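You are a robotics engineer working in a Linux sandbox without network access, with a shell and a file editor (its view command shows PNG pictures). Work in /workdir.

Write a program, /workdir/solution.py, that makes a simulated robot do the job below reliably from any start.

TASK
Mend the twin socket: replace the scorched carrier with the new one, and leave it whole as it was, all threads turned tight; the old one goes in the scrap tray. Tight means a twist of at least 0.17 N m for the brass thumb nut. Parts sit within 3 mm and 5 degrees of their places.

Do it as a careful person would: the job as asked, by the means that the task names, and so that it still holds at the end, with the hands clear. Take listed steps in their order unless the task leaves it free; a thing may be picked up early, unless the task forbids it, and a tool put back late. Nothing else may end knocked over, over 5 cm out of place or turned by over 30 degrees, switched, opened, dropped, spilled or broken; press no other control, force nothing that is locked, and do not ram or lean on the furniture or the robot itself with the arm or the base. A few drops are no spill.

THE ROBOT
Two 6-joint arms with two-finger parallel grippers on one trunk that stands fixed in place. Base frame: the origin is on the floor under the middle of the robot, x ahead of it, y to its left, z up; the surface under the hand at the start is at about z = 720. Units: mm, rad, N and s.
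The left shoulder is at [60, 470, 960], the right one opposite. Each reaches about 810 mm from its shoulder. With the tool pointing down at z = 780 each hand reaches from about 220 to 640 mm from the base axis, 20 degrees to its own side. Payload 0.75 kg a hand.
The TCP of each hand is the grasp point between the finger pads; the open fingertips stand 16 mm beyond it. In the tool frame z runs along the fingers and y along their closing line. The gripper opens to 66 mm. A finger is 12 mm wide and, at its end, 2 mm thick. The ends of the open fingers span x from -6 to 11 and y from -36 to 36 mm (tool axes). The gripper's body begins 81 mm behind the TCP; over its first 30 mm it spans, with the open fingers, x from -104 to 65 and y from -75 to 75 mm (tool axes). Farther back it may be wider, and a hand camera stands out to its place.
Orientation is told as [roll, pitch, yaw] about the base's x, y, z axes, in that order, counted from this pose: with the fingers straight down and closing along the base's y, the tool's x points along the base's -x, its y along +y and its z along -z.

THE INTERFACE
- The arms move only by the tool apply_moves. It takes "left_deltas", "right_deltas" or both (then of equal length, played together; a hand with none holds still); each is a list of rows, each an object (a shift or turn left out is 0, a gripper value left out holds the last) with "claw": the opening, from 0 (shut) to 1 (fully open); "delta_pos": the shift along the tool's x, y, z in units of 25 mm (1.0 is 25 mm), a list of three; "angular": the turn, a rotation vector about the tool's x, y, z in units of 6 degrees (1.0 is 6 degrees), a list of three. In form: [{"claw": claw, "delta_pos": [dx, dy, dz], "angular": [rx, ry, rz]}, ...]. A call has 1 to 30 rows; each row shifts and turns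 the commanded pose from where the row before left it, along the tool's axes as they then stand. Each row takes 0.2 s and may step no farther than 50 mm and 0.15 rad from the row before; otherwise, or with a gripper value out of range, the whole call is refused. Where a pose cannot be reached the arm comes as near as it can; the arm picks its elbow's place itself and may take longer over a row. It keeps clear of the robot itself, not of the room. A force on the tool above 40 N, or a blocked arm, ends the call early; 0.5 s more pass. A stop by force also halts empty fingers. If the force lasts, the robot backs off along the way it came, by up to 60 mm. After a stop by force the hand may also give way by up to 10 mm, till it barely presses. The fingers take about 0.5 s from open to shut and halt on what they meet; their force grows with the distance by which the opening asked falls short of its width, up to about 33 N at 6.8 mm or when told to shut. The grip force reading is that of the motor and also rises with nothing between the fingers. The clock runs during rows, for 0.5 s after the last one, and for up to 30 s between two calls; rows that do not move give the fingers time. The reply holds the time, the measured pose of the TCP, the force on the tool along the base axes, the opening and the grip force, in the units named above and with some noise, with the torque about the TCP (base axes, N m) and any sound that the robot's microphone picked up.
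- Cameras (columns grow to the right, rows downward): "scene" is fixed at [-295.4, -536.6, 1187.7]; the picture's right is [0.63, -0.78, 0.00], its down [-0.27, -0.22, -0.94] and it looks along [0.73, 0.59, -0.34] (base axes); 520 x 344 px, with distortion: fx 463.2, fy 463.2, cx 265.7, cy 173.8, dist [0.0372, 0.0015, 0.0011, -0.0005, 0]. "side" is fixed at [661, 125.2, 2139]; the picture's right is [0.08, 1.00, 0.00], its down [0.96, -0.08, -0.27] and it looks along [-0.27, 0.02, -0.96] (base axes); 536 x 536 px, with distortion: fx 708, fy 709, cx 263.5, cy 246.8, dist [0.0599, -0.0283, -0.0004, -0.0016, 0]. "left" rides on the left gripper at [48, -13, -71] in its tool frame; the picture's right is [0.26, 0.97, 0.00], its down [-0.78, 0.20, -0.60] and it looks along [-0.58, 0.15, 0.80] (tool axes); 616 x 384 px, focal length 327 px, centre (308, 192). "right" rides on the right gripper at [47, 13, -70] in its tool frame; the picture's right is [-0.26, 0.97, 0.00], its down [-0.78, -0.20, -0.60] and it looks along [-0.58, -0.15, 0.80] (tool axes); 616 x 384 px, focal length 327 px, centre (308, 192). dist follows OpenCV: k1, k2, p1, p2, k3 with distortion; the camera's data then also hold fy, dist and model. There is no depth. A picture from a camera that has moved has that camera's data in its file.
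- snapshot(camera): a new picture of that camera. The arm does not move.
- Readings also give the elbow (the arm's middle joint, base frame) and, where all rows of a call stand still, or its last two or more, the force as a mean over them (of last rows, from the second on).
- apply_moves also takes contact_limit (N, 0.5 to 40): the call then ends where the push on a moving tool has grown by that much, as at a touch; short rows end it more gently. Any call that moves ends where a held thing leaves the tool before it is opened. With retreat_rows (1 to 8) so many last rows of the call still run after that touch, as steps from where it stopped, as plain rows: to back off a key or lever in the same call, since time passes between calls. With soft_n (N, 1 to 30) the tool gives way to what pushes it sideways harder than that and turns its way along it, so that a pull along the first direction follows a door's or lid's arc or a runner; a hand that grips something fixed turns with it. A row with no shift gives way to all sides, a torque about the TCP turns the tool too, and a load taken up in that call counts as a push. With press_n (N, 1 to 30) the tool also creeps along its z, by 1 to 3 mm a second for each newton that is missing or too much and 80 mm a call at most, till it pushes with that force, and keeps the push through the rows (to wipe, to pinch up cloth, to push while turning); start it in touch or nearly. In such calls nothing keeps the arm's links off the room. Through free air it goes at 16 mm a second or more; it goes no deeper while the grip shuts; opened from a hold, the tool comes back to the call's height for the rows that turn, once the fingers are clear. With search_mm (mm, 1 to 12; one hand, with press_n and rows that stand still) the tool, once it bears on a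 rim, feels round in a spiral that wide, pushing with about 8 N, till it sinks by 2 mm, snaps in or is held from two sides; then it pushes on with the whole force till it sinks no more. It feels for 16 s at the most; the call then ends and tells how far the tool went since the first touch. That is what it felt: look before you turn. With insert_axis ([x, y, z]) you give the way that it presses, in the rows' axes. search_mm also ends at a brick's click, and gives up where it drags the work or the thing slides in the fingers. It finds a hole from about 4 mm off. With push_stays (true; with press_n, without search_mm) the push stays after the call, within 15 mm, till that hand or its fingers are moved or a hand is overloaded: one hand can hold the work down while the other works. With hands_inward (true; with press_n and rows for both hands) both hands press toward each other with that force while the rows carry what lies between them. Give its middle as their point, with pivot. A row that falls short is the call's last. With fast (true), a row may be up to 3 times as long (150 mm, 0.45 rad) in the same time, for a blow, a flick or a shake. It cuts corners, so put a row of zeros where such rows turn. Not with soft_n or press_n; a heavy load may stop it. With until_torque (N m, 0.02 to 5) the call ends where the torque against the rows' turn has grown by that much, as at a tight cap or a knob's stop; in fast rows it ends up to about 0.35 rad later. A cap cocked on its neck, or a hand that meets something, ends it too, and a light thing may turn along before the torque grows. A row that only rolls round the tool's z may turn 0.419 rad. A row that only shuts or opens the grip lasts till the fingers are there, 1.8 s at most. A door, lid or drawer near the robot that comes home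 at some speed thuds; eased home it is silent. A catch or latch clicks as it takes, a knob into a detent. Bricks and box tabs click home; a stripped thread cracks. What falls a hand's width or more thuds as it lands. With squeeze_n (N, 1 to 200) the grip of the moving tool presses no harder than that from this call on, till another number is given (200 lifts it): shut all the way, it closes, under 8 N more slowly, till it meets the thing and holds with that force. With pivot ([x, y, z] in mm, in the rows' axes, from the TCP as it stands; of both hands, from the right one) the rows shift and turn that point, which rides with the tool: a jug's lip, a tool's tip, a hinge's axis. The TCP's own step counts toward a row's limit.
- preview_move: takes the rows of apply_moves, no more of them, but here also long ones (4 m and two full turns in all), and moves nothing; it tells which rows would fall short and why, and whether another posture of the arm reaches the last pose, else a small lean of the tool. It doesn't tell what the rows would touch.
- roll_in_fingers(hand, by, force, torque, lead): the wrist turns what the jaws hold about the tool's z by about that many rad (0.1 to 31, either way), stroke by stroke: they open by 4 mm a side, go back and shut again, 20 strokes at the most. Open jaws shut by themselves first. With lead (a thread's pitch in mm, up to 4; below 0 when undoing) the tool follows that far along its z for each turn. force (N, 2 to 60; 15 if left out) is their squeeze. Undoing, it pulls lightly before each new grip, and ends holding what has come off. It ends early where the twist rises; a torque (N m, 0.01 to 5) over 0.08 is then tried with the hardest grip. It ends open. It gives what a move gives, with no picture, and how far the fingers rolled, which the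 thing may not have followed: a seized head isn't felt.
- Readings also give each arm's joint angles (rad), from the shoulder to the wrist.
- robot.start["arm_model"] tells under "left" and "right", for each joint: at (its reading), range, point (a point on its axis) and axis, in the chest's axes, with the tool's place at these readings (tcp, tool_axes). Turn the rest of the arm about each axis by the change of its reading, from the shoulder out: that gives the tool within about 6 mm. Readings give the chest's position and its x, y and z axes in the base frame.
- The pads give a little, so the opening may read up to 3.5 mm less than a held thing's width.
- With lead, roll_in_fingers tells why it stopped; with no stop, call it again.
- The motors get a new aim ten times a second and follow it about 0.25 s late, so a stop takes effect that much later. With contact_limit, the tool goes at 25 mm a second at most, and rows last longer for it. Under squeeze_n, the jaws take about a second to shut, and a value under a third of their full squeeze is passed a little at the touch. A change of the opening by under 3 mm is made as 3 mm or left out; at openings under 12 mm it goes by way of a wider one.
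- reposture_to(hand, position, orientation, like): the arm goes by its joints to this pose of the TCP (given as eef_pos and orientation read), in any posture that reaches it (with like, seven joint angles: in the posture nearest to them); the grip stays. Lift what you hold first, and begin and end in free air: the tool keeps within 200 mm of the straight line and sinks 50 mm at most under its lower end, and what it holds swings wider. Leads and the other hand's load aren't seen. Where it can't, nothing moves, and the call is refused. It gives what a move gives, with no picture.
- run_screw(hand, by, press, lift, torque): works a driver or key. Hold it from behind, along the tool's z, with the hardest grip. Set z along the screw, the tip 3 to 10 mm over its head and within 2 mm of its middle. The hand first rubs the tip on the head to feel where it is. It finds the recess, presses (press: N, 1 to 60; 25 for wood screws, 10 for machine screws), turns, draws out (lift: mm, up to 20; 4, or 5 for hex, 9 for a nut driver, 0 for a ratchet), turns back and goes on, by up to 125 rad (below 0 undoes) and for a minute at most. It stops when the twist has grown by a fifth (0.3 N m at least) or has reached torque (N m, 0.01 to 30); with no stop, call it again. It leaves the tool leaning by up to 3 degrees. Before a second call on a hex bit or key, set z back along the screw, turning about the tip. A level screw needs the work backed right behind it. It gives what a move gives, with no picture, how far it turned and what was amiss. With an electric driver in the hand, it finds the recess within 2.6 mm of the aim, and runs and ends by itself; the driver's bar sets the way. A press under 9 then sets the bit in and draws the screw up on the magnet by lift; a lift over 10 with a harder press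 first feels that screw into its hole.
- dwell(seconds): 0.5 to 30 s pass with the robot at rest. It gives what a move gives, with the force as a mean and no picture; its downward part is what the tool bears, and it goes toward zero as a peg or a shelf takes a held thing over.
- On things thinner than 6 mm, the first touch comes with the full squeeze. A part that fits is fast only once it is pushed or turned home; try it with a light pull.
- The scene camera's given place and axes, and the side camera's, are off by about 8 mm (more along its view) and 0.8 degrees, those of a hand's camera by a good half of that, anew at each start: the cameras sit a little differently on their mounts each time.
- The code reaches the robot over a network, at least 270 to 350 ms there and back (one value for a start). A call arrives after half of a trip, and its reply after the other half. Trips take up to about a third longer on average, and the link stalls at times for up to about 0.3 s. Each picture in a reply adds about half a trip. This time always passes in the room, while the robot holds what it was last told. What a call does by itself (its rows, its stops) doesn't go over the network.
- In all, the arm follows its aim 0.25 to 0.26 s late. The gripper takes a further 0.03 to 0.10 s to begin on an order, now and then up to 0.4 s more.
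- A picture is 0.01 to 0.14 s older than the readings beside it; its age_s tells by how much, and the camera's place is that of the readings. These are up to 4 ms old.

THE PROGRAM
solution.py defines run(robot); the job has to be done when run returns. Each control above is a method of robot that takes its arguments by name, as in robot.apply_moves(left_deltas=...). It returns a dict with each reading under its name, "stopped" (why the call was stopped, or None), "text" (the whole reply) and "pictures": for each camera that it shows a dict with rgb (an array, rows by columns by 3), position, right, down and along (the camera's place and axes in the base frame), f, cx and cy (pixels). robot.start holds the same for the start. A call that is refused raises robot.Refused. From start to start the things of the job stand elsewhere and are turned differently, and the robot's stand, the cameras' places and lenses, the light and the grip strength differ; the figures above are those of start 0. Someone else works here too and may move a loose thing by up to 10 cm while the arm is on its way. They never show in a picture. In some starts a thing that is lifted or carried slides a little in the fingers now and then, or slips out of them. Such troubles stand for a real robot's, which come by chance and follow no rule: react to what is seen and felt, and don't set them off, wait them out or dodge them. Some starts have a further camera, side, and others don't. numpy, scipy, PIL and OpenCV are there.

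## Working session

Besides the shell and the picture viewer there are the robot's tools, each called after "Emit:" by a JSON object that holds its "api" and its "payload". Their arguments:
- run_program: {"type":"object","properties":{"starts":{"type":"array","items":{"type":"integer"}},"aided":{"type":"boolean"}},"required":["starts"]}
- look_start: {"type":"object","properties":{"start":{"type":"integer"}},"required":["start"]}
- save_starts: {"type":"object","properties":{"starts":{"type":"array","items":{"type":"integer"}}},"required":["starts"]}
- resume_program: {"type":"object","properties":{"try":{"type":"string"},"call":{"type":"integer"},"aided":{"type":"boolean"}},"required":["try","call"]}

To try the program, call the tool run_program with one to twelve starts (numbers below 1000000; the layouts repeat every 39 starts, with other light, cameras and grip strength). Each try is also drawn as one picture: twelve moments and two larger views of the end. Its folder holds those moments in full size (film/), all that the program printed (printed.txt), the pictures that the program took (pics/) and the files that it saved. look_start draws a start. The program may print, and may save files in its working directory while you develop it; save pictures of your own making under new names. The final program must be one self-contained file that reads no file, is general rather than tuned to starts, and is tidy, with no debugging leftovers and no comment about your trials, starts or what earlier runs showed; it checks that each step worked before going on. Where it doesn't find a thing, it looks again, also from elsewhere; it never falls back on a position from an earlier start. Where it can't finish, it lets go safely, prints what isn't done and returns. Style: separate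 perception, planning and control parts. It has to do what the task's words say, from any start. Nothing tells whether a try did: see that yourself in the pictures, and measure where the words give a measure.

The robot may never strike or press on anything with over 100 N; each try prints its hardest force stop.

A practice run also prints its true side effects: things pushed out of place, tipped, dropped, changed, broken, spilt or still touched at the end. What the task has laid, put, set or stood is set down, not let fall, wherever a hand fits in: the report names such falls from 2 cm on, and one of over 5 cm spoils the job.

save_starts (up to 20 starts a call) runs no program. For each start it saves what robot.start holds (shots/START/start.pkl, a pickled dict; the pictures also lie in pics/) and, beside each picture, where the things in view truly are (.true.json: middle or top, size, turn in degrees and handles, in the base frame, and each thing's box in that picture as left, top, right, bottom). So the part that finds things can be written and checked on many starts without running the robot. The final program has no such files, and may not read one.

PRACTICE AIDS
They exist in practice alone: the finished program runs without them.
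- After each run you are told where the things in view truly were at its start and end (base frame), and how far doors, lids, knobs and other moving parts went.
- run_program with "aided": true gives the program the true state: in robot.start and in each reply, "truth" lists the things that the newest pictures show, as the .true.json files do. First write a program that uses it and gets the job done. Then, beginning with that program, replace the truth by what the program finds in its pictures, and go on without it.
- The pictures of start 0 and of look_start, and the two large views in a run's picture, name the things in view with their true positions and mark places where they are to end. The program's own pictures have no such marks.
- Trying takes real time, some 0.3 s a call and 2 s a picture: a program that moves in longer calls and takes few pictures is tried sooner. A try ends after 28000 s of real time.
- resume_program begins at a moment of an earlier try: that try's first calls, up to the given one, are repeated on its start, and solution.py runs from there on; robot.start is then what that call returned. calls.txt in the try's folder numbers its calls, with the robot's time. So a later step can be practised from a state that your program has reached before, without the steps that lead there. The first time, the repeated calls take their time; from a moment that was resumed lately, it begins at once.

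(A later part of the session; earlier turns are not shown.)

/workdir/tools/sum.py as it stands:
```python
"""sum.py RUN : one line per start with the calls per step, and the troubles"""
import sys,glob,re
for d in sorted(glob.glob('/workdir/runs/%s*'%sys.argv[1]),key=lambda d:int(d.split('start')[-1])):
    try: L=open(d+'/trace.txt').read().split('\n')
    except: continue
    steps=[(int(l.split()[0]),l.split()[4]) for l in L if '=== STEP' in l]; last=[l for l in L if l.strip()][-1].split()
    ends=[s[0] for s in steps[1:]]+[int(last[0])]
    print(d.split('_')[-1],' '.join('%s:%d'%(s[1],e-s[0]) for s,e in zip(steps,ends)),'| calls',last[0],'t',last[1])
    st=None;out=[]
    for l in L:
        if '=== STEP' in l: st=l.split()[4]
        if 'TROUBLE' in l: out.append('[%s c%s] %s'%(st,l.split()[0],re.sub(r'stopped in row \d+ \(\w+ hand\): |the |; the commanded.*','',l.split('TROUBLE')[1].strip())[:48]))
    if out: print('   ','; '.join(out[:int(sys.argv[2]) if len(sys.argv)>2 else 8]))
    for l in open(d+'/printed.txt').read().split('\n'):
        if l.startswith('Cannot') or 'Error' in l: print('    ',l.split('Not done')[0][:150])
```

Emit:
{"api": "run_program", "payload": {"starts": [200,201,202,203,204,205,206,207,208,209,210,211], "aided": true}}

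```text
start 200: the program ran to its end; ended at 1481 s after 780 calls; force stops 0; side effects: none; picture: runs/045_start200/film.png
truly, at the start (base frame, mm): socket block middle [451.0, -31.0, 757.0], turned -84.0 degrees; new carrier middle [277.0, 343.0, 734.0], turned -162.0 degrees; socket cover middle [451.0, -31.0, 760.0], turned -84.0 degrees; contact bar middle [442.0, -32.0, 758.0], turned -84.0 degrees; brass thumb nut middle [446.0, 29.0, 786.0], turned -84.0 degrees; brass thumb nut middle [457.0, -91.0, 786.0], turned -84.0 degrees; scrap tray top [385.0, -321.0, 724.0], turned -95.0 degrees; clothes peg middle [360.0, -70.0, 725.0], turned -85.0 degrees; scrap tray middle [385.0, -321.0, 734.0], turned -95.0 degrees; spares board middle [305.0, 318.0, 723.0], turned -100.0 degrees; leaflet middle [592.0, 312.0, 853.0], turned -98.0 degrees; cream plug of the power strip middle [635.0, -135.0, 743.0], turned -139.0 degrees; tape drawer middle [353.0, 231.0, 606.0], slid to 0.0 (shut 0.0, open 260.0)
truly, at the end (base frame, mm): socket block middle [440.0, -24.0, 757.0], turned -85.0 degrees; new carrier middle [440.0, -25.0, 748.0], turned -85.0 degrees; socket cover middle [441.0, -24.0, 760.0], turned -85.0 degrees; contact bar middle [430.0, -26.0, 758.0], turned -85.0 degrees; contact bar middle [449.0, -24.0, 758.0], turned -84.0 degrees; brass thumb nut middle [435.0, 36.0, 786.0], turned 49.0 degrees; brass thumb nut middle [445.0, -84.0, 786.0], turned 176.0 degrees; scorched carrier middle [397.0, -326.0, 732.0], turned -125.0 degrees; scrap tray top [385.0, -321.0, 724.0], turned -95.0 degrees; spares board middle [305.0, 318.0, 723.0], turned -100.0 degrees; scrap tray middle [385.0, -321.0, 734.0], turned -95.0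 degrees; leaflet middle [592.0, 312.0, 853.0], turned -98.0 degrees; tool drawer middle [353.0, -306.0, 606.0], slid to 0.0 (shut 0.0, open 260.0); tape drawer middle [353.0, 231.0, 606.0], slid to 0.0 (shut 0.0, open 260.0)
truly, parts that move: tape drawer slides from 0 (shut) to 260 (open) mm: 0 at the start, 0 to 0 on the way, 0 at the end; tool drawer slides from 0 (shut) to 260 (open) mm: 0 at the start, 0 to 0 on the way, 0 at the end
calls 780 pics 92 real 1628 cpu 59

start 201: the program ran to its end; ended at 1669 s after 894 calls; force stops 0; side effects: none; picture: runs/045_start201/film.png
truly, at the start (base frame, mm): socket block middle [433.0, 10.0, 757.0], turned -86.0 degrees; new carrier middle [262.0, 376.0, 732.0], turned -87.0 degrees; socket cover middle [433.0, 10.0, 760.0], turned -86.0 degrees; brass thumb nut middle [429.0, 70.0, 786.0], turned -86.0 degrees; brass thumb nut middle [437.0, -50.0, 786.0], turned -86.0 degrees; scrap tray top [262.0, -153.0, 724.0], turned -68.0 degrees; clothes peg middle [310.0, 30.0, 725.0], turned -85.0 degrees; spares board middle [326.0, 345.0, 723.0], turned -89.0 degrees; white power strip middle [740.0, -283.0, 740.0], turned -82.0 degrees; scrap tray middle [262.0, -153.0, 734.0], turned -68.0 degrees; grey and orange lead of the power strip middle [745.0, -219.0, 732.0]; cream plug of the power strip middle [585.0, -35.0, 743.0], turned -139.0 degrees; leaflet middle [563.0, 381.0, 853.0], turned -106.0 degrees; tool drawer middle [303.0, -206.0, 606.0], slid to 0.0 (shut 0.0, open 260.0)
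truly, at the end (base frame, mm): socket block middle [441.0, 5.0, 757.0], turned -87.0 degrees; new carrier middle [441.0, 5.0, 748.0], turned 93.0 degrees; socket cover middle [442.0, 5.0, 760.0], turned -87.0 degrees; contact bar middle [432.0, 4.0, 758.0], turned -87.0 degrees; contact bar middle [451.0, 5.0, 758.0], turned -87.0 degrees; brass thumb nut middle [438.0, 65.0, 786.0], turned 13.0 degrees; brass thumb nut middle [445.0, -55.0, 786.0], turned -122.0 degrees; scorched carrier middle [264.0, -151.0, 732.0], turned 172.0 degrees; scrap tray top [262.0, -153.0, 724.0], turned -68.0 degrees; spares board middle [327.0, 345.0, 723.0], turned -89.0 degrees; leaflet middle [563.0, 381.0, 853.0], turned -106.0 degrees; scrap tray middle [262.0, -153.0, 734.0], turned -68.0 degrees
truly, parts that move: tool drawer slides from 0 (shut) to 260 (open) mm: 0 at the start, 0 to 0 on the way, 0 at the end; tape drawer slides from 0 (shut) to 260 (open) mm: 0 at the start, 0 to 0 on the way, 0 at the end
Trying again: the fingers did not get round the new carrier.
Trying again: the scrap tray was not where it had been.
Trying again: the scrap tray was not where it had been.
Trying again: the thumb nut has moved.
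Trying again: the fingers did not get round the thumb nut.
Trying again: the fingers did not get round the thumb nut.
calls 894 pics 106 real 1852 cpu 63

start 202: the program ran to its end; ended at 1701 s after 967 calls; force stops 0; side effects: none; picture: runs/045_start202/film.png
truly, at the start (base frame, mm): socket block middle [381.0, 194.0, 757.0], turned -73.0 degrees; new carrier middle [344.0, 386.0, 734.0], turned -21.0 degrees; socket cover middle [381.0, 194.0, 760.0], turned -73.0 degrees; contact bar middle [372.0, 191.0, 758.0], turned -73.0 degrees; contact bar middle [390.0, 197.0, 758.0], turned -73.0 degrees; brass thumb nut middle [364.0, 252.0, 786.0], turned -73.0 degrees; brass thumb nut middle [398.0, 137.0, 786.0], turned -73.0 degrees; scrap tray top [413.0, -138.0, 724.0], turned -72.0 degrees; clothes peg middle [410.0, 30.0, 725.0], turned -85.0 degrees; scrap tray middle [413.0, -138.0, 734.0], turned -72.0 degrees; spares board middle [392.0, 383.0, 723.0], turned -92.0 degrees; leaflet middle [625.0, 345.0, 853.0], turned -93.0 degrees
truly, at the end (base frame, mm): socket block middle [391.0, 189.0, 757.0], turned -69.0 degrees; new carrier middle [390.0, 189.0, 748.0], turned -70.0 degrees; socket cover middle [391.0, 189.0, 760.0], turned -70.0 degrees; contact bar middle [381.0, 185.0, 758.0], turned -70.0 degrees; contact bar middle [399.0, 192.0, 758.0], turned -70.0 degrees; brass thumb nut middle [370.0, 245.0, 786.0], turned 168.0 degrees; brass thumb nut middle [412.0, 133.0, 786.0], turned -162.0 degrees; scorched carrier middle [423.0, -137.0, 732.0], turned 47.0 degrees; scrap tray top [413.0, -138.0, 724.0], turned -72.0 degrees; spares board middle [392.0, 383.0, 723.0], turned -92.0 degrees; leaflet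 middle [625.0, 345.0, 853.0], turned -93.0 degrees; scrap tray middle [413.0, -138.0, 734.0], turned -72.0 degrees; tape drawer middle [403.0, 331.0, 606.0], slid to 0.0 (shut 0.0, open 260.0)
truly, parts that move: tape drawer slides from 0 (shut) to 260 (open) mm: 0 at the start, 0 to 0 on the way, 0 at the end
Trying again: something is in the way of the thumb nut.
Trying again: the new carrier is not right in its seat.
calls 967 pics 109 real 1854 cpu 64

start 203: the program ran to its end; ended at 1417 s after 781 calls; force stops 0; side effects: none; picture: runs/045_start203/film.png
truly, at the start (base frame, mm): socket block middle [475.0, 188.0, 757.0], turned -84.0 degrees; new carrier middle [361.0, 444.0, 734.0], turned -105.0 degrees; socket cover middle [475.0, 188.0, 760.0], turned -84.0 degrees; contact bar middle [466.0, 187.0, 758.0], turned -84.0 degrees; brass thumb nut middle [469.0, 247.0, 786.0], turned -84.0 degrees; brass thumb nut middle [481.0, 128.0, 786.0], turned -84.0 degrees; scrap tray top [384.0, -44.0, 724.0], turned -125.0 degrees; spares board middle [300.0, 465.0, 723.0], turned -65.0 degrees; leaflet middle [685.0, 465.0, 853.0], turned -95.0 degrees; scrap tray middle [384.0, -44.0, 734.0], turned -125.0 degrees; clothes peg middle [360.0, 130.0, 725.0], turned -85.0 degrees; tape drawer middle [353.0, 431.0, 606.0], slid to 0.0 (shut 0.0, open 260.0); cream plug of the power strip middle [635.0, 65.0, 743.0], turned -139.0 degrees; tool drawer middle [353.0, -106.0, 606.0], slid to 0.0 (shut 0.0, open 260.0)
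truly, at the end (base frame, mm): socket block middle [471.0, 183.0, 757.0], turned -84.0 degrees; new carrier middle [472.0, 183.0, 748.0], turned 95.0 degrees; socket cover middle [471.0, 184.0, 760.0], turned -85.0 degrees; contact bar middle [462.0, 183.0, 758.0], turned -85.0 degrees; contact bar middle [481.0, 185.0, 758.0], turned -85.0 degrees; brass thumb nut middle [466.0, 243.0, 786.0], turned -136.0 degrees; brass thumb nut middle [477.0, 123.0, 786.0], turned -164.0 degrees; scorched carrier middle [384.0, -46.0, 732.0], turned -35.0 degrees; scrap tray top [384.0, -44.0, 724.0], turned -125.0 degrees; spares board middle [300.0, 465.0, 723.0], turned -65.0 degrees; tape drawer middle [353.0, 431.0, 606.0], slid to 0.0 (shut 0.0, open 260.0); clothes peg middle [360.0, 130.0, 725.0], turned -85.0 degrees; leaflet middle [685.0, 465.0, 853.0], turned -95.0 degrees
truly, parts that move: tape drawer slides from 0 (shut) to 260 (open) mm: 0 at the start, 0 to 0 on the way, 0 at the end; tool drawer slides from 0 (shut) to 260 (open) mm: 0 at the start, 0 to 0 on the way, 0 at the end
calls 781 pics 86 real 1538 cpu 53

start 204: the program ran to its end; ended at 1449 s after 799 calls; force stops 0; side effects: none; picture: runs/045_start204/film.png
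truly, at the start (base frame, mm): socket block middle [467.0, 342.0, 757.0], turned -91.0 degrees; new carrier middle [294.0, 327.0, 734.0], turned 136.0 degrees; socket cover middle [467.0, 342.0, 760.0], turned -91.0 degrees; contact bar middle [458.0, 342.0, 758.0], turned -91.0 degrees; contact bar middle [477.0, 342.0, 758.0], turned -91.0 degrees; brass thumb nut middle [468.0, 402.0, 786.0], turned -91.0 degrees; brass thumb nut middle [466.0, 282.0, 786.0], turned -91.0 degrees; scrap tray top [300.0, -197.0, 724.0], turned -100.0 degrees; clothes peg middle [360.0, 30.0, 725.0], turned -85.0 degrees; spares board middle [345.0, 318.0, 723.0], turned -89.0 degrees; scrap tray middle [300.0, -197.0, 734.0], turned -100.0 degrees; leaflet middle [682.0, 375.0, 853.0], turned -105.0 degrees; tape drawer middle [353.0, 331.0, 606.0], slid to 0.0 (shut 0.0, open 260.0); cream plug of the power strip middle [635.0, -35.0, 743.0], turned -139.0 degrees
truly, at the end (base frame, mm): socket block middle [476.0, 343.0, 757.0], turned -91.0 degrees; new carrier middle [475.0, 342.0, 748.0], turned 89.0 degrees; socket cover middle [476.0, 343.0, 760.0], turned -90.0 degrees; contact bar middle [465.0, 342.0, 758.0], turned -91.0 degrees; contact bar middle [484.0, 341.0, 758.0], turned -91.0 degrees; brass thumb nut middle [476.0, 403.0, 786.0], turned -173.0 degrees; brass thumb nut middle [475.0, 283.0, 786.0], turned 149.0 degrees; scorched carrier middle [308.0, -198.0, 732.0], turned -100.0 degrees; scrap tray top [300.0, -197.0, 724.0], turned -100.0 degrees; spares board middle [345.0, 318.0, 723.0], turned -89.0 degrees; scrap tray middle [300.0, -197.0, 734.0], turned -100.0 degrees; tape drawer middle [353.0, 331.0, 606.0], slid to 0.0 (shut 0.0, open 260.0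); leaflet middle [682.0, 375.0, 853.0], turned -105.0 degrees
truly, parts that move: tape drawer slides from 0 (shut) to 260 (open) mm: 0 at the start, 0 to 0 on the way, 0 at the end; tool drawer slides from 0 (shut) to 260 (open) mm: 0 at the start, 0 to 0 on the way, 0 at the end
Trying again: the new carrier is not right in its seat.
Trying again: the thumb nut was not where it had been.
calls 799 pics 103 real 1613 cpu 73

start 205: the program ran to its end; ended at 1340 s after 736 calls; force stops 0; side effects: none; picture: runs/045_start205/film.png
truly, at the start (base frame, mm): socket block middle [470.0, 225.0, 757.0], turned -88.0 degrees; new carrier middle [306.0, 362.0, 734.0], turned -167.0 degrees; socket cover middle [470.0, 225.0, 760.0], turned -88.0 degrees; brass thumb nut middle [467.0, 284.0, 786.0], turned -88.0 degrees; brass thumb nut middle [472.0, 165.0, 786.0], turned -88.0 degrees; scrap tray top [324.0, -79.0, 724.0], turned -119.0 degrees; scrap tray middle [324.0, -79.0, 734.0], turned -119.0 degrees; clothes peg middle [310.0, 80.0, 725.0], turned -85.0 degrees; spares board middle [299.0, 399.0, 723.0], turned -87.0 degrees; cream plug of the power strip middle [585.0, 15.0, 743.0], turned -139.0 degrees; leaflet middle [640.0, 490.0, 853.0], turned -90.0 degrees; tape drawer middle [303.0, 381.0, 606.0], slid to 0.0 (shut 0.0, open 260.0)
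truly, at the end (base frame, mm): socket block middle [476.0, 216.0, 757.0], turned -90.0 degrees; new carrier middle [475.0, 216.0, 748.0], turned 90.0 degrees; socket cover middle [476.0, 217.0, 760.0], turned -90.0 degrees; contact bar middle [465.0, 215.0, 758.0], turned -90.0 degrees; contact bar middle [484.0, 216.0, 758.0], turned -90.0 degrees; brass thumb nut middle [475.0, 276.0, 786.0], turned -137.0 degrees; brass thumb nut middle [476.0, 156.0, 786.0], turned -78.0 degrees; scorched carrier middle [331.0, -68.0, 732.0], turned 91.0 degrees; scrap tray top [324.0, -79.0, 724.0], turned -119.0 degrees; spares board middle [299.0, 399.0, 723.0], turned -87.0 degrees; leaflet middle [640.0, 490.0, 853.0], turned -90.0 degrees; clothes peg middle [310.0, 80.0, 725.0], turned -85.0 degrees; scrap tray middle [324.0, -79.0, 734.0], turned -119.0 degrees
truly, parts that move: tape drawer slides from 0 (shut) to 260 (open) mm: 0 at the start, 0 to 0 on the way, 0 at the end; tool drawer slides from 0 (shut) to 260 (open) mm: 0 at the start, 0 to 0 on the way, 0 at the end
calls 736 pics 88 real 1522 cpu 53

start 206: the program ran to its end; ended at 1476 s after 817 calls; force stops 0; side effects: none; picture: runs/045_start206/film.png
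truly, at the start (base frame, mm): socket block middle [425.0, 185.0, 757.0], turned -82.0 degrees; new carrier middle [337.0, 458.0, 734.0], turned 24.0 degrees; socket cover middle [425.0, 185.0, 760.0], turned -82.0 degrees; brass thumb nut middle [416.0, 245.0, 786.0], turned -82.0 degrees; brass thumb nut middle [434.0, 126.0, 786.0], turned -82.0 degrees; scrap tray top [301.0, -95.0, 724.0], turned -68.0 degrees; leaflet middle [637.0, 481.0, 853.0], turned -91.0 degrees; spares board middle [284.0, 434.0, 723.0], turned -124.0 degrees; scrap tray middle [301.0, -95.0, 734.0], turned -68.0 degrees; clothes peg middle [310.0, 80.0, 725.0], turned -85.0 degrees; tape drawer middle [303.0, 381.0, 606.0], slid to 0.0 (shut 0.0, open 260.0); cream plug of the power strip middle [585.0, 15.0, 743.0], turned -139.0 degrees
truly, at the end (base frame, mm): socket block middle [425.0, 183.0, 757.0], turned -84.0 degrees; new carrier middle [425.0, 183.0, 748.0], turned -84.0 degrees; socket cover middle [425.0, 183.0, 760.0], turned -84.0 degrees; contact bar middle [415.0, 181.0, 758.0], turned -85.0 degrees; brass thumb nut middle [419.0, 242.0, 786.0], turned 30.0 degrees; brass thumb nut middle [431.0, 123.0, 786.0], turned -75.0 degrees; scorched carrier middle [314.0, -93.0, 732.0], turned 110.0 degrees; scrap tray top [302.0, -94.0, 724.0], turned -68.0 degrees; spares board middle [284.0, 434.0, 723.0], turned -124.0 degrees; leaflet middle [637.0, 481.0, 853.0], turned -91.0 degrees; scrap tray middle [302.0, -94.0, 734.0], turned -68.0 degrees; clothes peg middle [310.0, 80.0, 725.0], turned -85.0 degrees
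truly, parts that move: tape drawer slides from 0 (shut) to 260 (open) mm: 0 at the start, 0 to 0 on the way, 0 at the end; tool drawer slides from 0 (shut) to 260 (open) mm: 0 at the start, 0 to 0 on the way, 0 at the end
Trying again: stopped in row 15 (left hand): the held thing left the tool; the commanded pose is now the measured one.
Trying again: the cover has slipped out.
Trying again: the scrap tray was not where it had been.
calls 817 pics 94 real 1606 cpu 58

start 207: the program ran to its end; ended at 1499 s after 804 calls; force stops 0; side effects: none; picture: runs/045_start207/film.png
truly, at the start (base frame, mm): socket block middle [404.0, 238.0, 757.0], turned -93.0 degrees; new carrier middle [379.0, 404.0, 732.0], turned -67.0 degrees; socket cover middle [404.0, 238.0, 760.0], turned -93.0 degrees; contact bar middle [413.0, 238.0, 758.0], turned -93.0 degrees; brass thumb nut middle [407.0, 298.0, 786.0], turned -93.0 degrees; brass thumb nut middle [400.0, 178.0, 786.0], turned -93.0 degrees; scrap tray top [416.0, -98.0, 724.0], turned -65.0 degrees; spares board middle [440.0, 433.0, 723.0], turned -76.0 degrees; leaflet middle [694.0, 455.0, 853.0], turned -106.0 degrees; scrap tray middle [416.0, -98.0, 734.0], turned -65.0 degrees; clothes peg middle [410.0, 80.0, 725.0], turned -85.0 degrees; tape drawer middle [403.0, 381.0, 606.0], slid to 0.0 (shut 0.0, open 260.0)
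truly, at the end (base frame, mm): socket block middle [412.0, 236.0, 757.0], turned -93.0 degrees; new carrier middle [412.0, 236.0, 748.0], turned -93.0 degrees; socket cover middle [412.0, 237.0, 760.0], turned -93.0 degrees; contact bar middle [402.0, 235.0, 758.0], turned -93.0 degrees; contact bar middle [421.0, 234.0, 758.0], turned -93.0 degrees; brass thumb nut middle [416.0, 296.0, 786.0], turned 42.0 degrees; brass thumb nut middle [409.0, 176.0, 786.0], turned -179.0 degrees; scorched carrier middle [416.0, -98.0, 732.0], turned 147.0 degrees; scrap tray top [416.0, -98.0, 724.0], turned -65.0 degrees; spares board middle [440.0, 433.0, 723.0], turned -76.0 degrees; tape drawer middle [403.0, 381.0, 606.0], slid to 0.0 (shut 0.0, open 260.0); leaflet middle [694.0, 455.0, 853.0], turned -106.0 degrees; scrap tray middle [416.0, -98.0, 734.0], turned -65.0 degrees
truly, parts that move: tape drawer slides from 0 (shut) to 260 (open) mm: 0 at the start, 0 to 0 on the way, 0 at the end; tool drawer slides from 0 (shut) to 260 (open) mm: 0 at the start, 0 to 0 on the way, 0 at the end
Trying again: the thumb nut was not where it had been.
calls 804 pics 100 real 1609 cpu 64

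start 208: the program ran to its end; ended at 975 s after 538 calls; force stops 0; side effects: none; picture: runs/045_start208/film.png
truly, at the start (base frame, mm): socket block middle [508.0, 183.0, 757.0], turned -102.0 degrees; new carrier middle [351.0, 457.0, 734.0], turned 84.0 degrees; socket cover middle [508.0, 183.0, 760.0], turned -102.0 degrees; contact bar middle [499.0, 185.0, 758.0], turned -102.0 degrees; brass thumb nut middle [520.0, 242.0, 786.0], turned -102.0 degrees; brass thumb nut middle [496.0, 124.0, 786.0], turned -102.0 degrees; scrap tray top [339.0, -128.0, 724.0], turned -76.0 degrees; scrap tray middle [339.0, -128.0, 734.0], turned -76.0 degrees; clothes peg middle [410.0, 30.0, 725.0], turned -85.0 degrees; spares board middle [376.0, 409.0, 723.0], turned -110.0 degrees; leaflet middle [725.0, 351.0, 853.0], turned -88.0 degrees; tape drawer middle [403.0, 331.0, 606.0], slid to 0.0 (shut 0.0, open 260.0); cream plug of the power strip middle [685.0, -35.0, 743.0], turned -139.0 degrees; tool drawer middle [403.0, -206.0, 606.0], slid to 0.0 (shut 0.0, open 260.0)
truly, at the end (base frame, mm): socket block middle [512.0, 175.0, 757.0], turned -100.0 degrees; new carrier middle [513.0, 174.0, 748.0], turned 80.0 degrees; socket cover middle [376.0, 282.0, 740.0], turned 170.0 degrees; contact bar middle [504.0, 176.0, 758.0], turned -100.0 degrees; contact bar middle [522.0, 173.0, 758.0], turned -100.0 degrees; brass thumb nut middle [365.0, 210.0, 726.0], turned -143.0 degrees; brass thumb nut middle [403.0, 144.0, 726.0], turned 118.0 degrees; scorched carrier middle [448.0, -63.0, 728.0], turned -83.0 degrees; scrap tray top [339.0, -128.0, 724.0], turned -76.0 degrees; spares board middle [376.0, 409.0, 723.0],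 turned -110.0 degrees; scrap tray middle [339.0, -128.0, 734.0], turned -76.0 degrees; tape drawer middle [403.0, 331.0, 606.0], slid to 0.0 (shut 0.0, open 260.0)
truly, parts that move: tape drawer slides from 0 (shut) to 260 (open) mm: 0 at the start, 0 to 0 on the way, 0 at the end; tool drawer slides from 0 (shut) to 260 (open) mm: 0 at the start, 0 to 0 on the way, 0 at the end
Trying again: the scrap tray was not where it had been.
Trying again: the scrap tray was not where it had been.
Trying again: the scrap tray was not where it had been.
Trying again: the scrap tray was not where it had been.
Trying again: the scrap tray was not where it had been.
Trying again: the scrap tray was not where it had been.
Trying again: the scrap tray was not where it had been.
Trying again: the scrap tray was not where it had been.
Trying again: the scrap tray was not where it had been.
Trying again: the scrap tray was not where it had been.
Cannot put the scorched carrier in the tray: it did not work after several tries. Not done: put the scorched carrier in the tray; put the cover on; screw a thumb nut on; screw a thumb nut on; slide the socket back
calls 538 pics 98 real 1062 cpu 56

start 209: the program ran to its end; ended at 1642 s after 915 calls; force stops 0; side effects: none; picture: runs/045_start209/film.png
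truly, at the start (base frame, mm): socket block middle [537.0, 198.0, 757.0], turned -96.0 degrees; new carrier middle [328.0, 237.0, 734.0], turned -108.0 degrees; socket cover middle [537.0, 198.0, 760.0], turned -96.0 degrees; brass thumb nut middle [543.0, 258.0, 786.0], turned -96.0 degrees; brass thumb nut middle [531.0, 138.0, 786.0], turned -96.0 degrees; scrap tray top [432.0, -217.0, 724.0], turned -55.0 degrees; clothes peg middle [410.0, -70.0, 725.0], turned -85.0 degrees; scrap tray middle [432.0, -217.0, 734.0], turned -55.0 degrees; spares board middle [356.0, 264.0, 723.0], turned -114.0 degrees; leaflet middle [714.0, 295.0, 853.0], turned -91.0 degrees; cream plug of the power strip middle [685.0, -135.0, 743.0], turned -139.0 degrees; tape drawer middle [403.0, 231.0, 606.0], slid to 0.0 (shut 0.0, open 260.0)
truly, at the end (base frame, mm): socket block middle [539.0, 193.0, 757.0], turned -96.0 degrees; new carrier middle [539.0, 193.0, 748.0], turned 84.0 degrees; socket cover middle [539.0, 194.0, 760.0], turned -96.0 degrees; contact bar middle [530.0, 194.0, 758.0], turned -96.0 degrees; contact bar middle [548.0, 192.0, 758.0], turned -97.0 degrees; brass thumb nut middle [545.0, 253.0, 786.0], turned 40.0 degrees; brass thumb nut middle [532.0, 133.0, 786.0], turned 176.0 degrees; scorched carrier middle [434.0, -218.0, 732.0], turned 34.0 degrees; scrap tray top [432.0, -217.0, 724.0], turned -55.0 degrees; spares board middle [356.0, 264.0, 723.0], turned -114.0 degrees; scrap tray middle [432.0, -217.0, 734.0], turned -55.0 degrees; tool drawer middle [403.0, -306.0, 606.0], slid to 0.0 (shut 0.0, open 260.0)
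truly, parts that move: tape drawer slides from 0 (shut) to 260 (open) mm: 0 at the start, 0 to 0 on the way, 0 at the end; tool drawer slides from 0 (shut) to 260 (open) mm: 0 at the start, 0 to 0 on the way, 0 at the end
Trying again: the scorched carrier has shifted in the fingers.
calls 915 pics 94 real 1750 cpu 59

start 210: the program ran to its end; ended at 1393 s after 776 calls; force stops 0; side effects: none; picture: runs/045_start210/film.png
truly, at the start (base frame, mm): socket block middle [414.0, 113.0, 757.0], turned -87.0 degrees; new carrier middle [251.0, 428.0, 734.0], turned 20.0 degrees; socket cover middle [414.0, 113.0, 760.0], turned -87.0 degrees; contact bar middle [404.0, 112.0, 758.0], turned -87.0 degrees; contact bar middle [423.0, 113.0, 758.0], turned -87.0 degrees; brass thumb nut middle [411.0, 173.0, 786.0], turned -87.0 degrees; brass thumb nut middle [417.0, 53.0, 786.0], turned -87.0 degrees; scrap tray top [287.0, -134.0, 724.0], turned -124.0 degrees; clothes peg middle [310.0, 30.0, 725.0], turned -85.0 degrees; scrap tray middle [287.0, -134.0, 734.0], turned -124.0 degrees; leaflet middle [661.0, 384.0, 853.0], turned -107.0 degrees; spares board middle [295.0, 429.0, 723.0], turned -76.0 degrees; cream plug of the power strip middle [585.0, -35.0, 743.0], turned -139.0 degrees; tape drawer middle [303.0, 331.0, 606.0], slid to 0.0 (shut 0.0, open 260.0)
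truly, at the end (base frame, mm): socket block middle [413.0, 111.0, 757.0], turned -86.0 degrees; new carrier middle [413.0, 111.0, 748.0], turned 94.0 degrees; socket cover middle [413.0, 111.0, 760.0], turned -87.0 degrees; contact bar middle [403.0, 111.0, 758.0], turned -86.0 degrees; contact bar middle [422.0, 112.0, 758.0], turned -86.0 degrees; brass thumb nut middle [410.0, 171.0, 786.0], turned 60.0 degrees; brass thumb nut middle [417.0, 51.0, 786.0], turned -169.0 degrees; scorched carrier middle [288.0, -126.0, 732.0], turned -122.0 degrees; scrap tray top [287.0, -134.0, 724.0], turned -124.0 degrees; spares board middle [295.0, 429.0, 723.0], turned -76.0 degrees; scrap tray middle [287.0, -134.0, 734.0], turned -124.0 degrees; tape drawer middle [303.0, 331.0, 606.0], slid to 0.0 (shut 0.0, open 260.0); leaflet middle [661.0, 384.0, 853.0], turned -107.0 degrees
truly, parts that move: tape drawer slides from 0 (shut) to 260 (open) mm: 0 at the start, 0 to 0 on the way, 0 at the end; tool drawer slides from 0 (shut) to 260 (open) mm: 0 at the start, 0 to 0 on the way, 0 at the end
calls 776 pics 91 real 1577 cpu 56

start 211: the program ran to its end; ended at 1377 s after 763 calls; force stops 0; side effects: none; picture: runs/045_start211/film.png
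truly, at the start (base frame, mm): socket block middle [474.0, 111.0, 757.0], turned -76.0 degrees; new carrier middle [383.0, 333.0, 734.0], turned -173.0 degrees; socket cover middle [474.0, 111.0, 760.0], turned -76.0 degrees; brass thumb nut middle [459.0, 169.0, 786.0], turned -76.0 degrees; brass thumb nut middle [488.0, 53.0, 786.0], turned -76.0 degrees; scrap tray top [389.0, -244.0, 724.0], turned -110.0 degrees; clothes peg middle [360.0, -20.0, 725.0], turned -85.0 degrees; scrap tray middle [389.0, -244.0, 734.0], turned -110.0 degrees; cream plug of the power strip middle [635.0, -85.0, 743.0], turned -139.0 degrees; spares board middle [410.0, 338.0, 723.0], turned -120.0 degrees
truly, at the end (base frame, mm): socket block middle [471.0, 117.0, 757.0], turned -76.0 degrees; new carrier middle [471.0, 117.0, 748.0], turned 104.0 degrees; socket cover middle [471.0, 118.0, 760.0], turned -76.0 degrees; contact bar middle [463.0, 115.0, 758.0], turned -76.0 degrees; contact bar middle [481.0, 119.0, 758.0], turned -76.0 degrees; brass thumb nut middle [457.0, 175.0, 786.0], turned -67.0 degrees; brass thumb nut middle [485.0, 59.0, 786.0], turned -116.0 degrees; scorched carrier middle [396.0, -248.0, 732.0], turned -141.0 degrees; scrap tray top [389.0, -244.0, 724.0], turned -110.0 degrees; spares board middle [410.0, 338.0, 723.0], turned -120.0 degrees; scrap tray middle [389.0, -244.0, 734.0], turned -110.0 degrees; tape drawer middle [353.0, 281.0, 606.0], slid to 0.0 (shut 0.0, open 260.0); leaflet middle [673.0, 347.0, 853.0], turned -89.0 degrees
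truly, parts that move: tape drawer slides from 0 (shut) to 260 (open) mm: 0 at the start, 0 to 0 on the way, 0 at the end; tool drawer slides from 0 (shut) to 260 (open) mm: 0 at the start, 0 to 0 on the way, 0 at the end
calls 763 pics 93 real 1508 cpu 56
```

```bash
cd /workdir && python3 tools/sum.py 045 5 | cut -c1-330; for s in 200 201 202 203 204 205 206 207 208 209 210 211; do echo -n "$s: "; grep -E " look |track scrap" runs/045_start$s/trace.txt | awk '/ look /{v=$4} /track scrap/{printf "v%s %s %s; ", v,$6,$7}' | cut -c1-150; echo; done
```

```text
start200 0:30 1:19 2:80 3:90 4:35 5:32 6:45 7:30 8:49 9:37 10:44 11:140 12:145 13:0 14:2 15:2 | calls 780 t 1481.1
start201 0:30 1:0 2:87 3:95 4:34 5:36 6:65 7:42 8:35 9:57 10:55 11:136 12:218 13:0 14:2 15:2 | calls 894 t 1669.2
    [6 c301] fingers did not get round new carrier; [9 c456] scrap tray was not where it had been; [9 c466] scrap tray was not where it had been; [12 c678] thumb nut has moved; [12 c703] fingers did not get round thumb nut
start202 0:31 1:0 2:98 3:96 4:37 5:35 6:153 7:45 8:85 9:36 10:46 11:169 12:132 13:0 14:2 15:2 | calls 967 t 1701.2
    [3 c212] something is in way of thumb nut; [6 c406] new carrier is not right in its seat
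start203 0:31 1:0 2:94 3:85 4:40 5:28 6:47 7:39 8:34 9:46 10:56 11:143 12:135 13:0 14:2 15:1 | calls 781 t 1416.9
start204 0:31 1:0 2:81 3:84 4:30 5:32 6:90 7:35 8:37 9:35 10:50 11:127 12:163 13:0 14:2 15:2 | calls 799 t 1448.3
    [6 c302] new carrier is not right in its seat; [12 c654] thumb nut was not where it had been
start205 0:31 1:0 2:83 3:79 4:32 5:28 6:59 7:33 8:35 9:38 10:45 11:136 12:134 13:0 14:2 15:1 | calls 736 t 1339.8
start206 0:31 1:0 2:92 3:89 4:53 5:37 6:39 7:42 8:42 9:56 10:64 11:146 12:122 13:0 14:2 15:2 | calls 817 t 1475.8
    [4 c228] held thing left tool; [4 c232] cover has slipped out; [9 c466] scrap tray was not where it had been
start207 0:31 1:0 2:86 3:82 4:31 5:28 6:47 7:35 8:34 9:97 10:51 11:131 12:147 13:0 14:2 15:2 | calls 804 t 1498.8
    [12 c666] thumb nut was not where it had been
start208 0:30 1:0 2:94 3:87 4:36 5:32 6:44 7:40 8:39 9:119 10:2 11:15 | calls 538 t 974.7
    [9 c436] scrap tray was not where it had been; [9 c445] scrap tray was not where it had been; [9 c455] scrap tray was not where it had been; [9 c464] scrap tray was not where it had been; [9 c474] scrap tray was not where it had been
     Cannot put the scorched carrier in the tray: it did not work after several tries. 
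start209 0:30 1:0 2:114 3:100 4:36 5:45 6:58 7:45 8:77 9:48 10:62 11:152 12:144 13:0 14:2 15:2 | calls 915 t 1641.6
    [5 c310] scorched carrier has shifted in fingers
start210 0:30 1:0 2:106 3:85 4:31 5:29 6:43 7:29 8:42 9:36 10:53 11:136 12:152 13:0 14:2 15:2 | calls 776 t 1393.3
start211 0:30 1:25 2:90 3:90 4:32 5:36 6:39 7:37 8:41 9:33 10:46 11:123 12:117 13:20 14:2 15:2 | calls 763 t 1376.3
200: v62 ok 0.94/33; v63 ok 0.86/61; 

201: v58 FAIL 0.98/10; v62 FAIL 0.94/11; v66 ok 0.88/16; v67 ok 0.88/70; 

202: v78 ok 0.87/17; v79 ok 0.90/52; 

203: v56 ok 0.94/42; v57 ok 0.92/83; 

204: v63 ok 0.98/29; v64 ok 0.95/61; 

205: v58 ok 0.80/22; v59 ok 0.92/71; 

206: v60 FAIL 0.99/12; v64 ok 0.81/61; v65 ok 0.90/71; 

207: v67 ok 0.80/56; v68 ok 0.93/83; 

208: v57 FAIL 0.26/12; v61 FAIL 0.00/0; v65 FAIL 0.00/0; v69 FAIL 0.00/0; v73 FAIL 0.00/0; v77 FAIL 0.00/0; v81 FAIL 0.32/8; v85 FAIL 0.00/0; v89 FAIL 0.00

209: v64 ok 0.98/35; v65 ok 0.97/51; 

210: v57 ok 0.92/33; v58 ok 0.93/57; 

211: v60 ok 0.91/30; v61 ok 0.87/62; 
```

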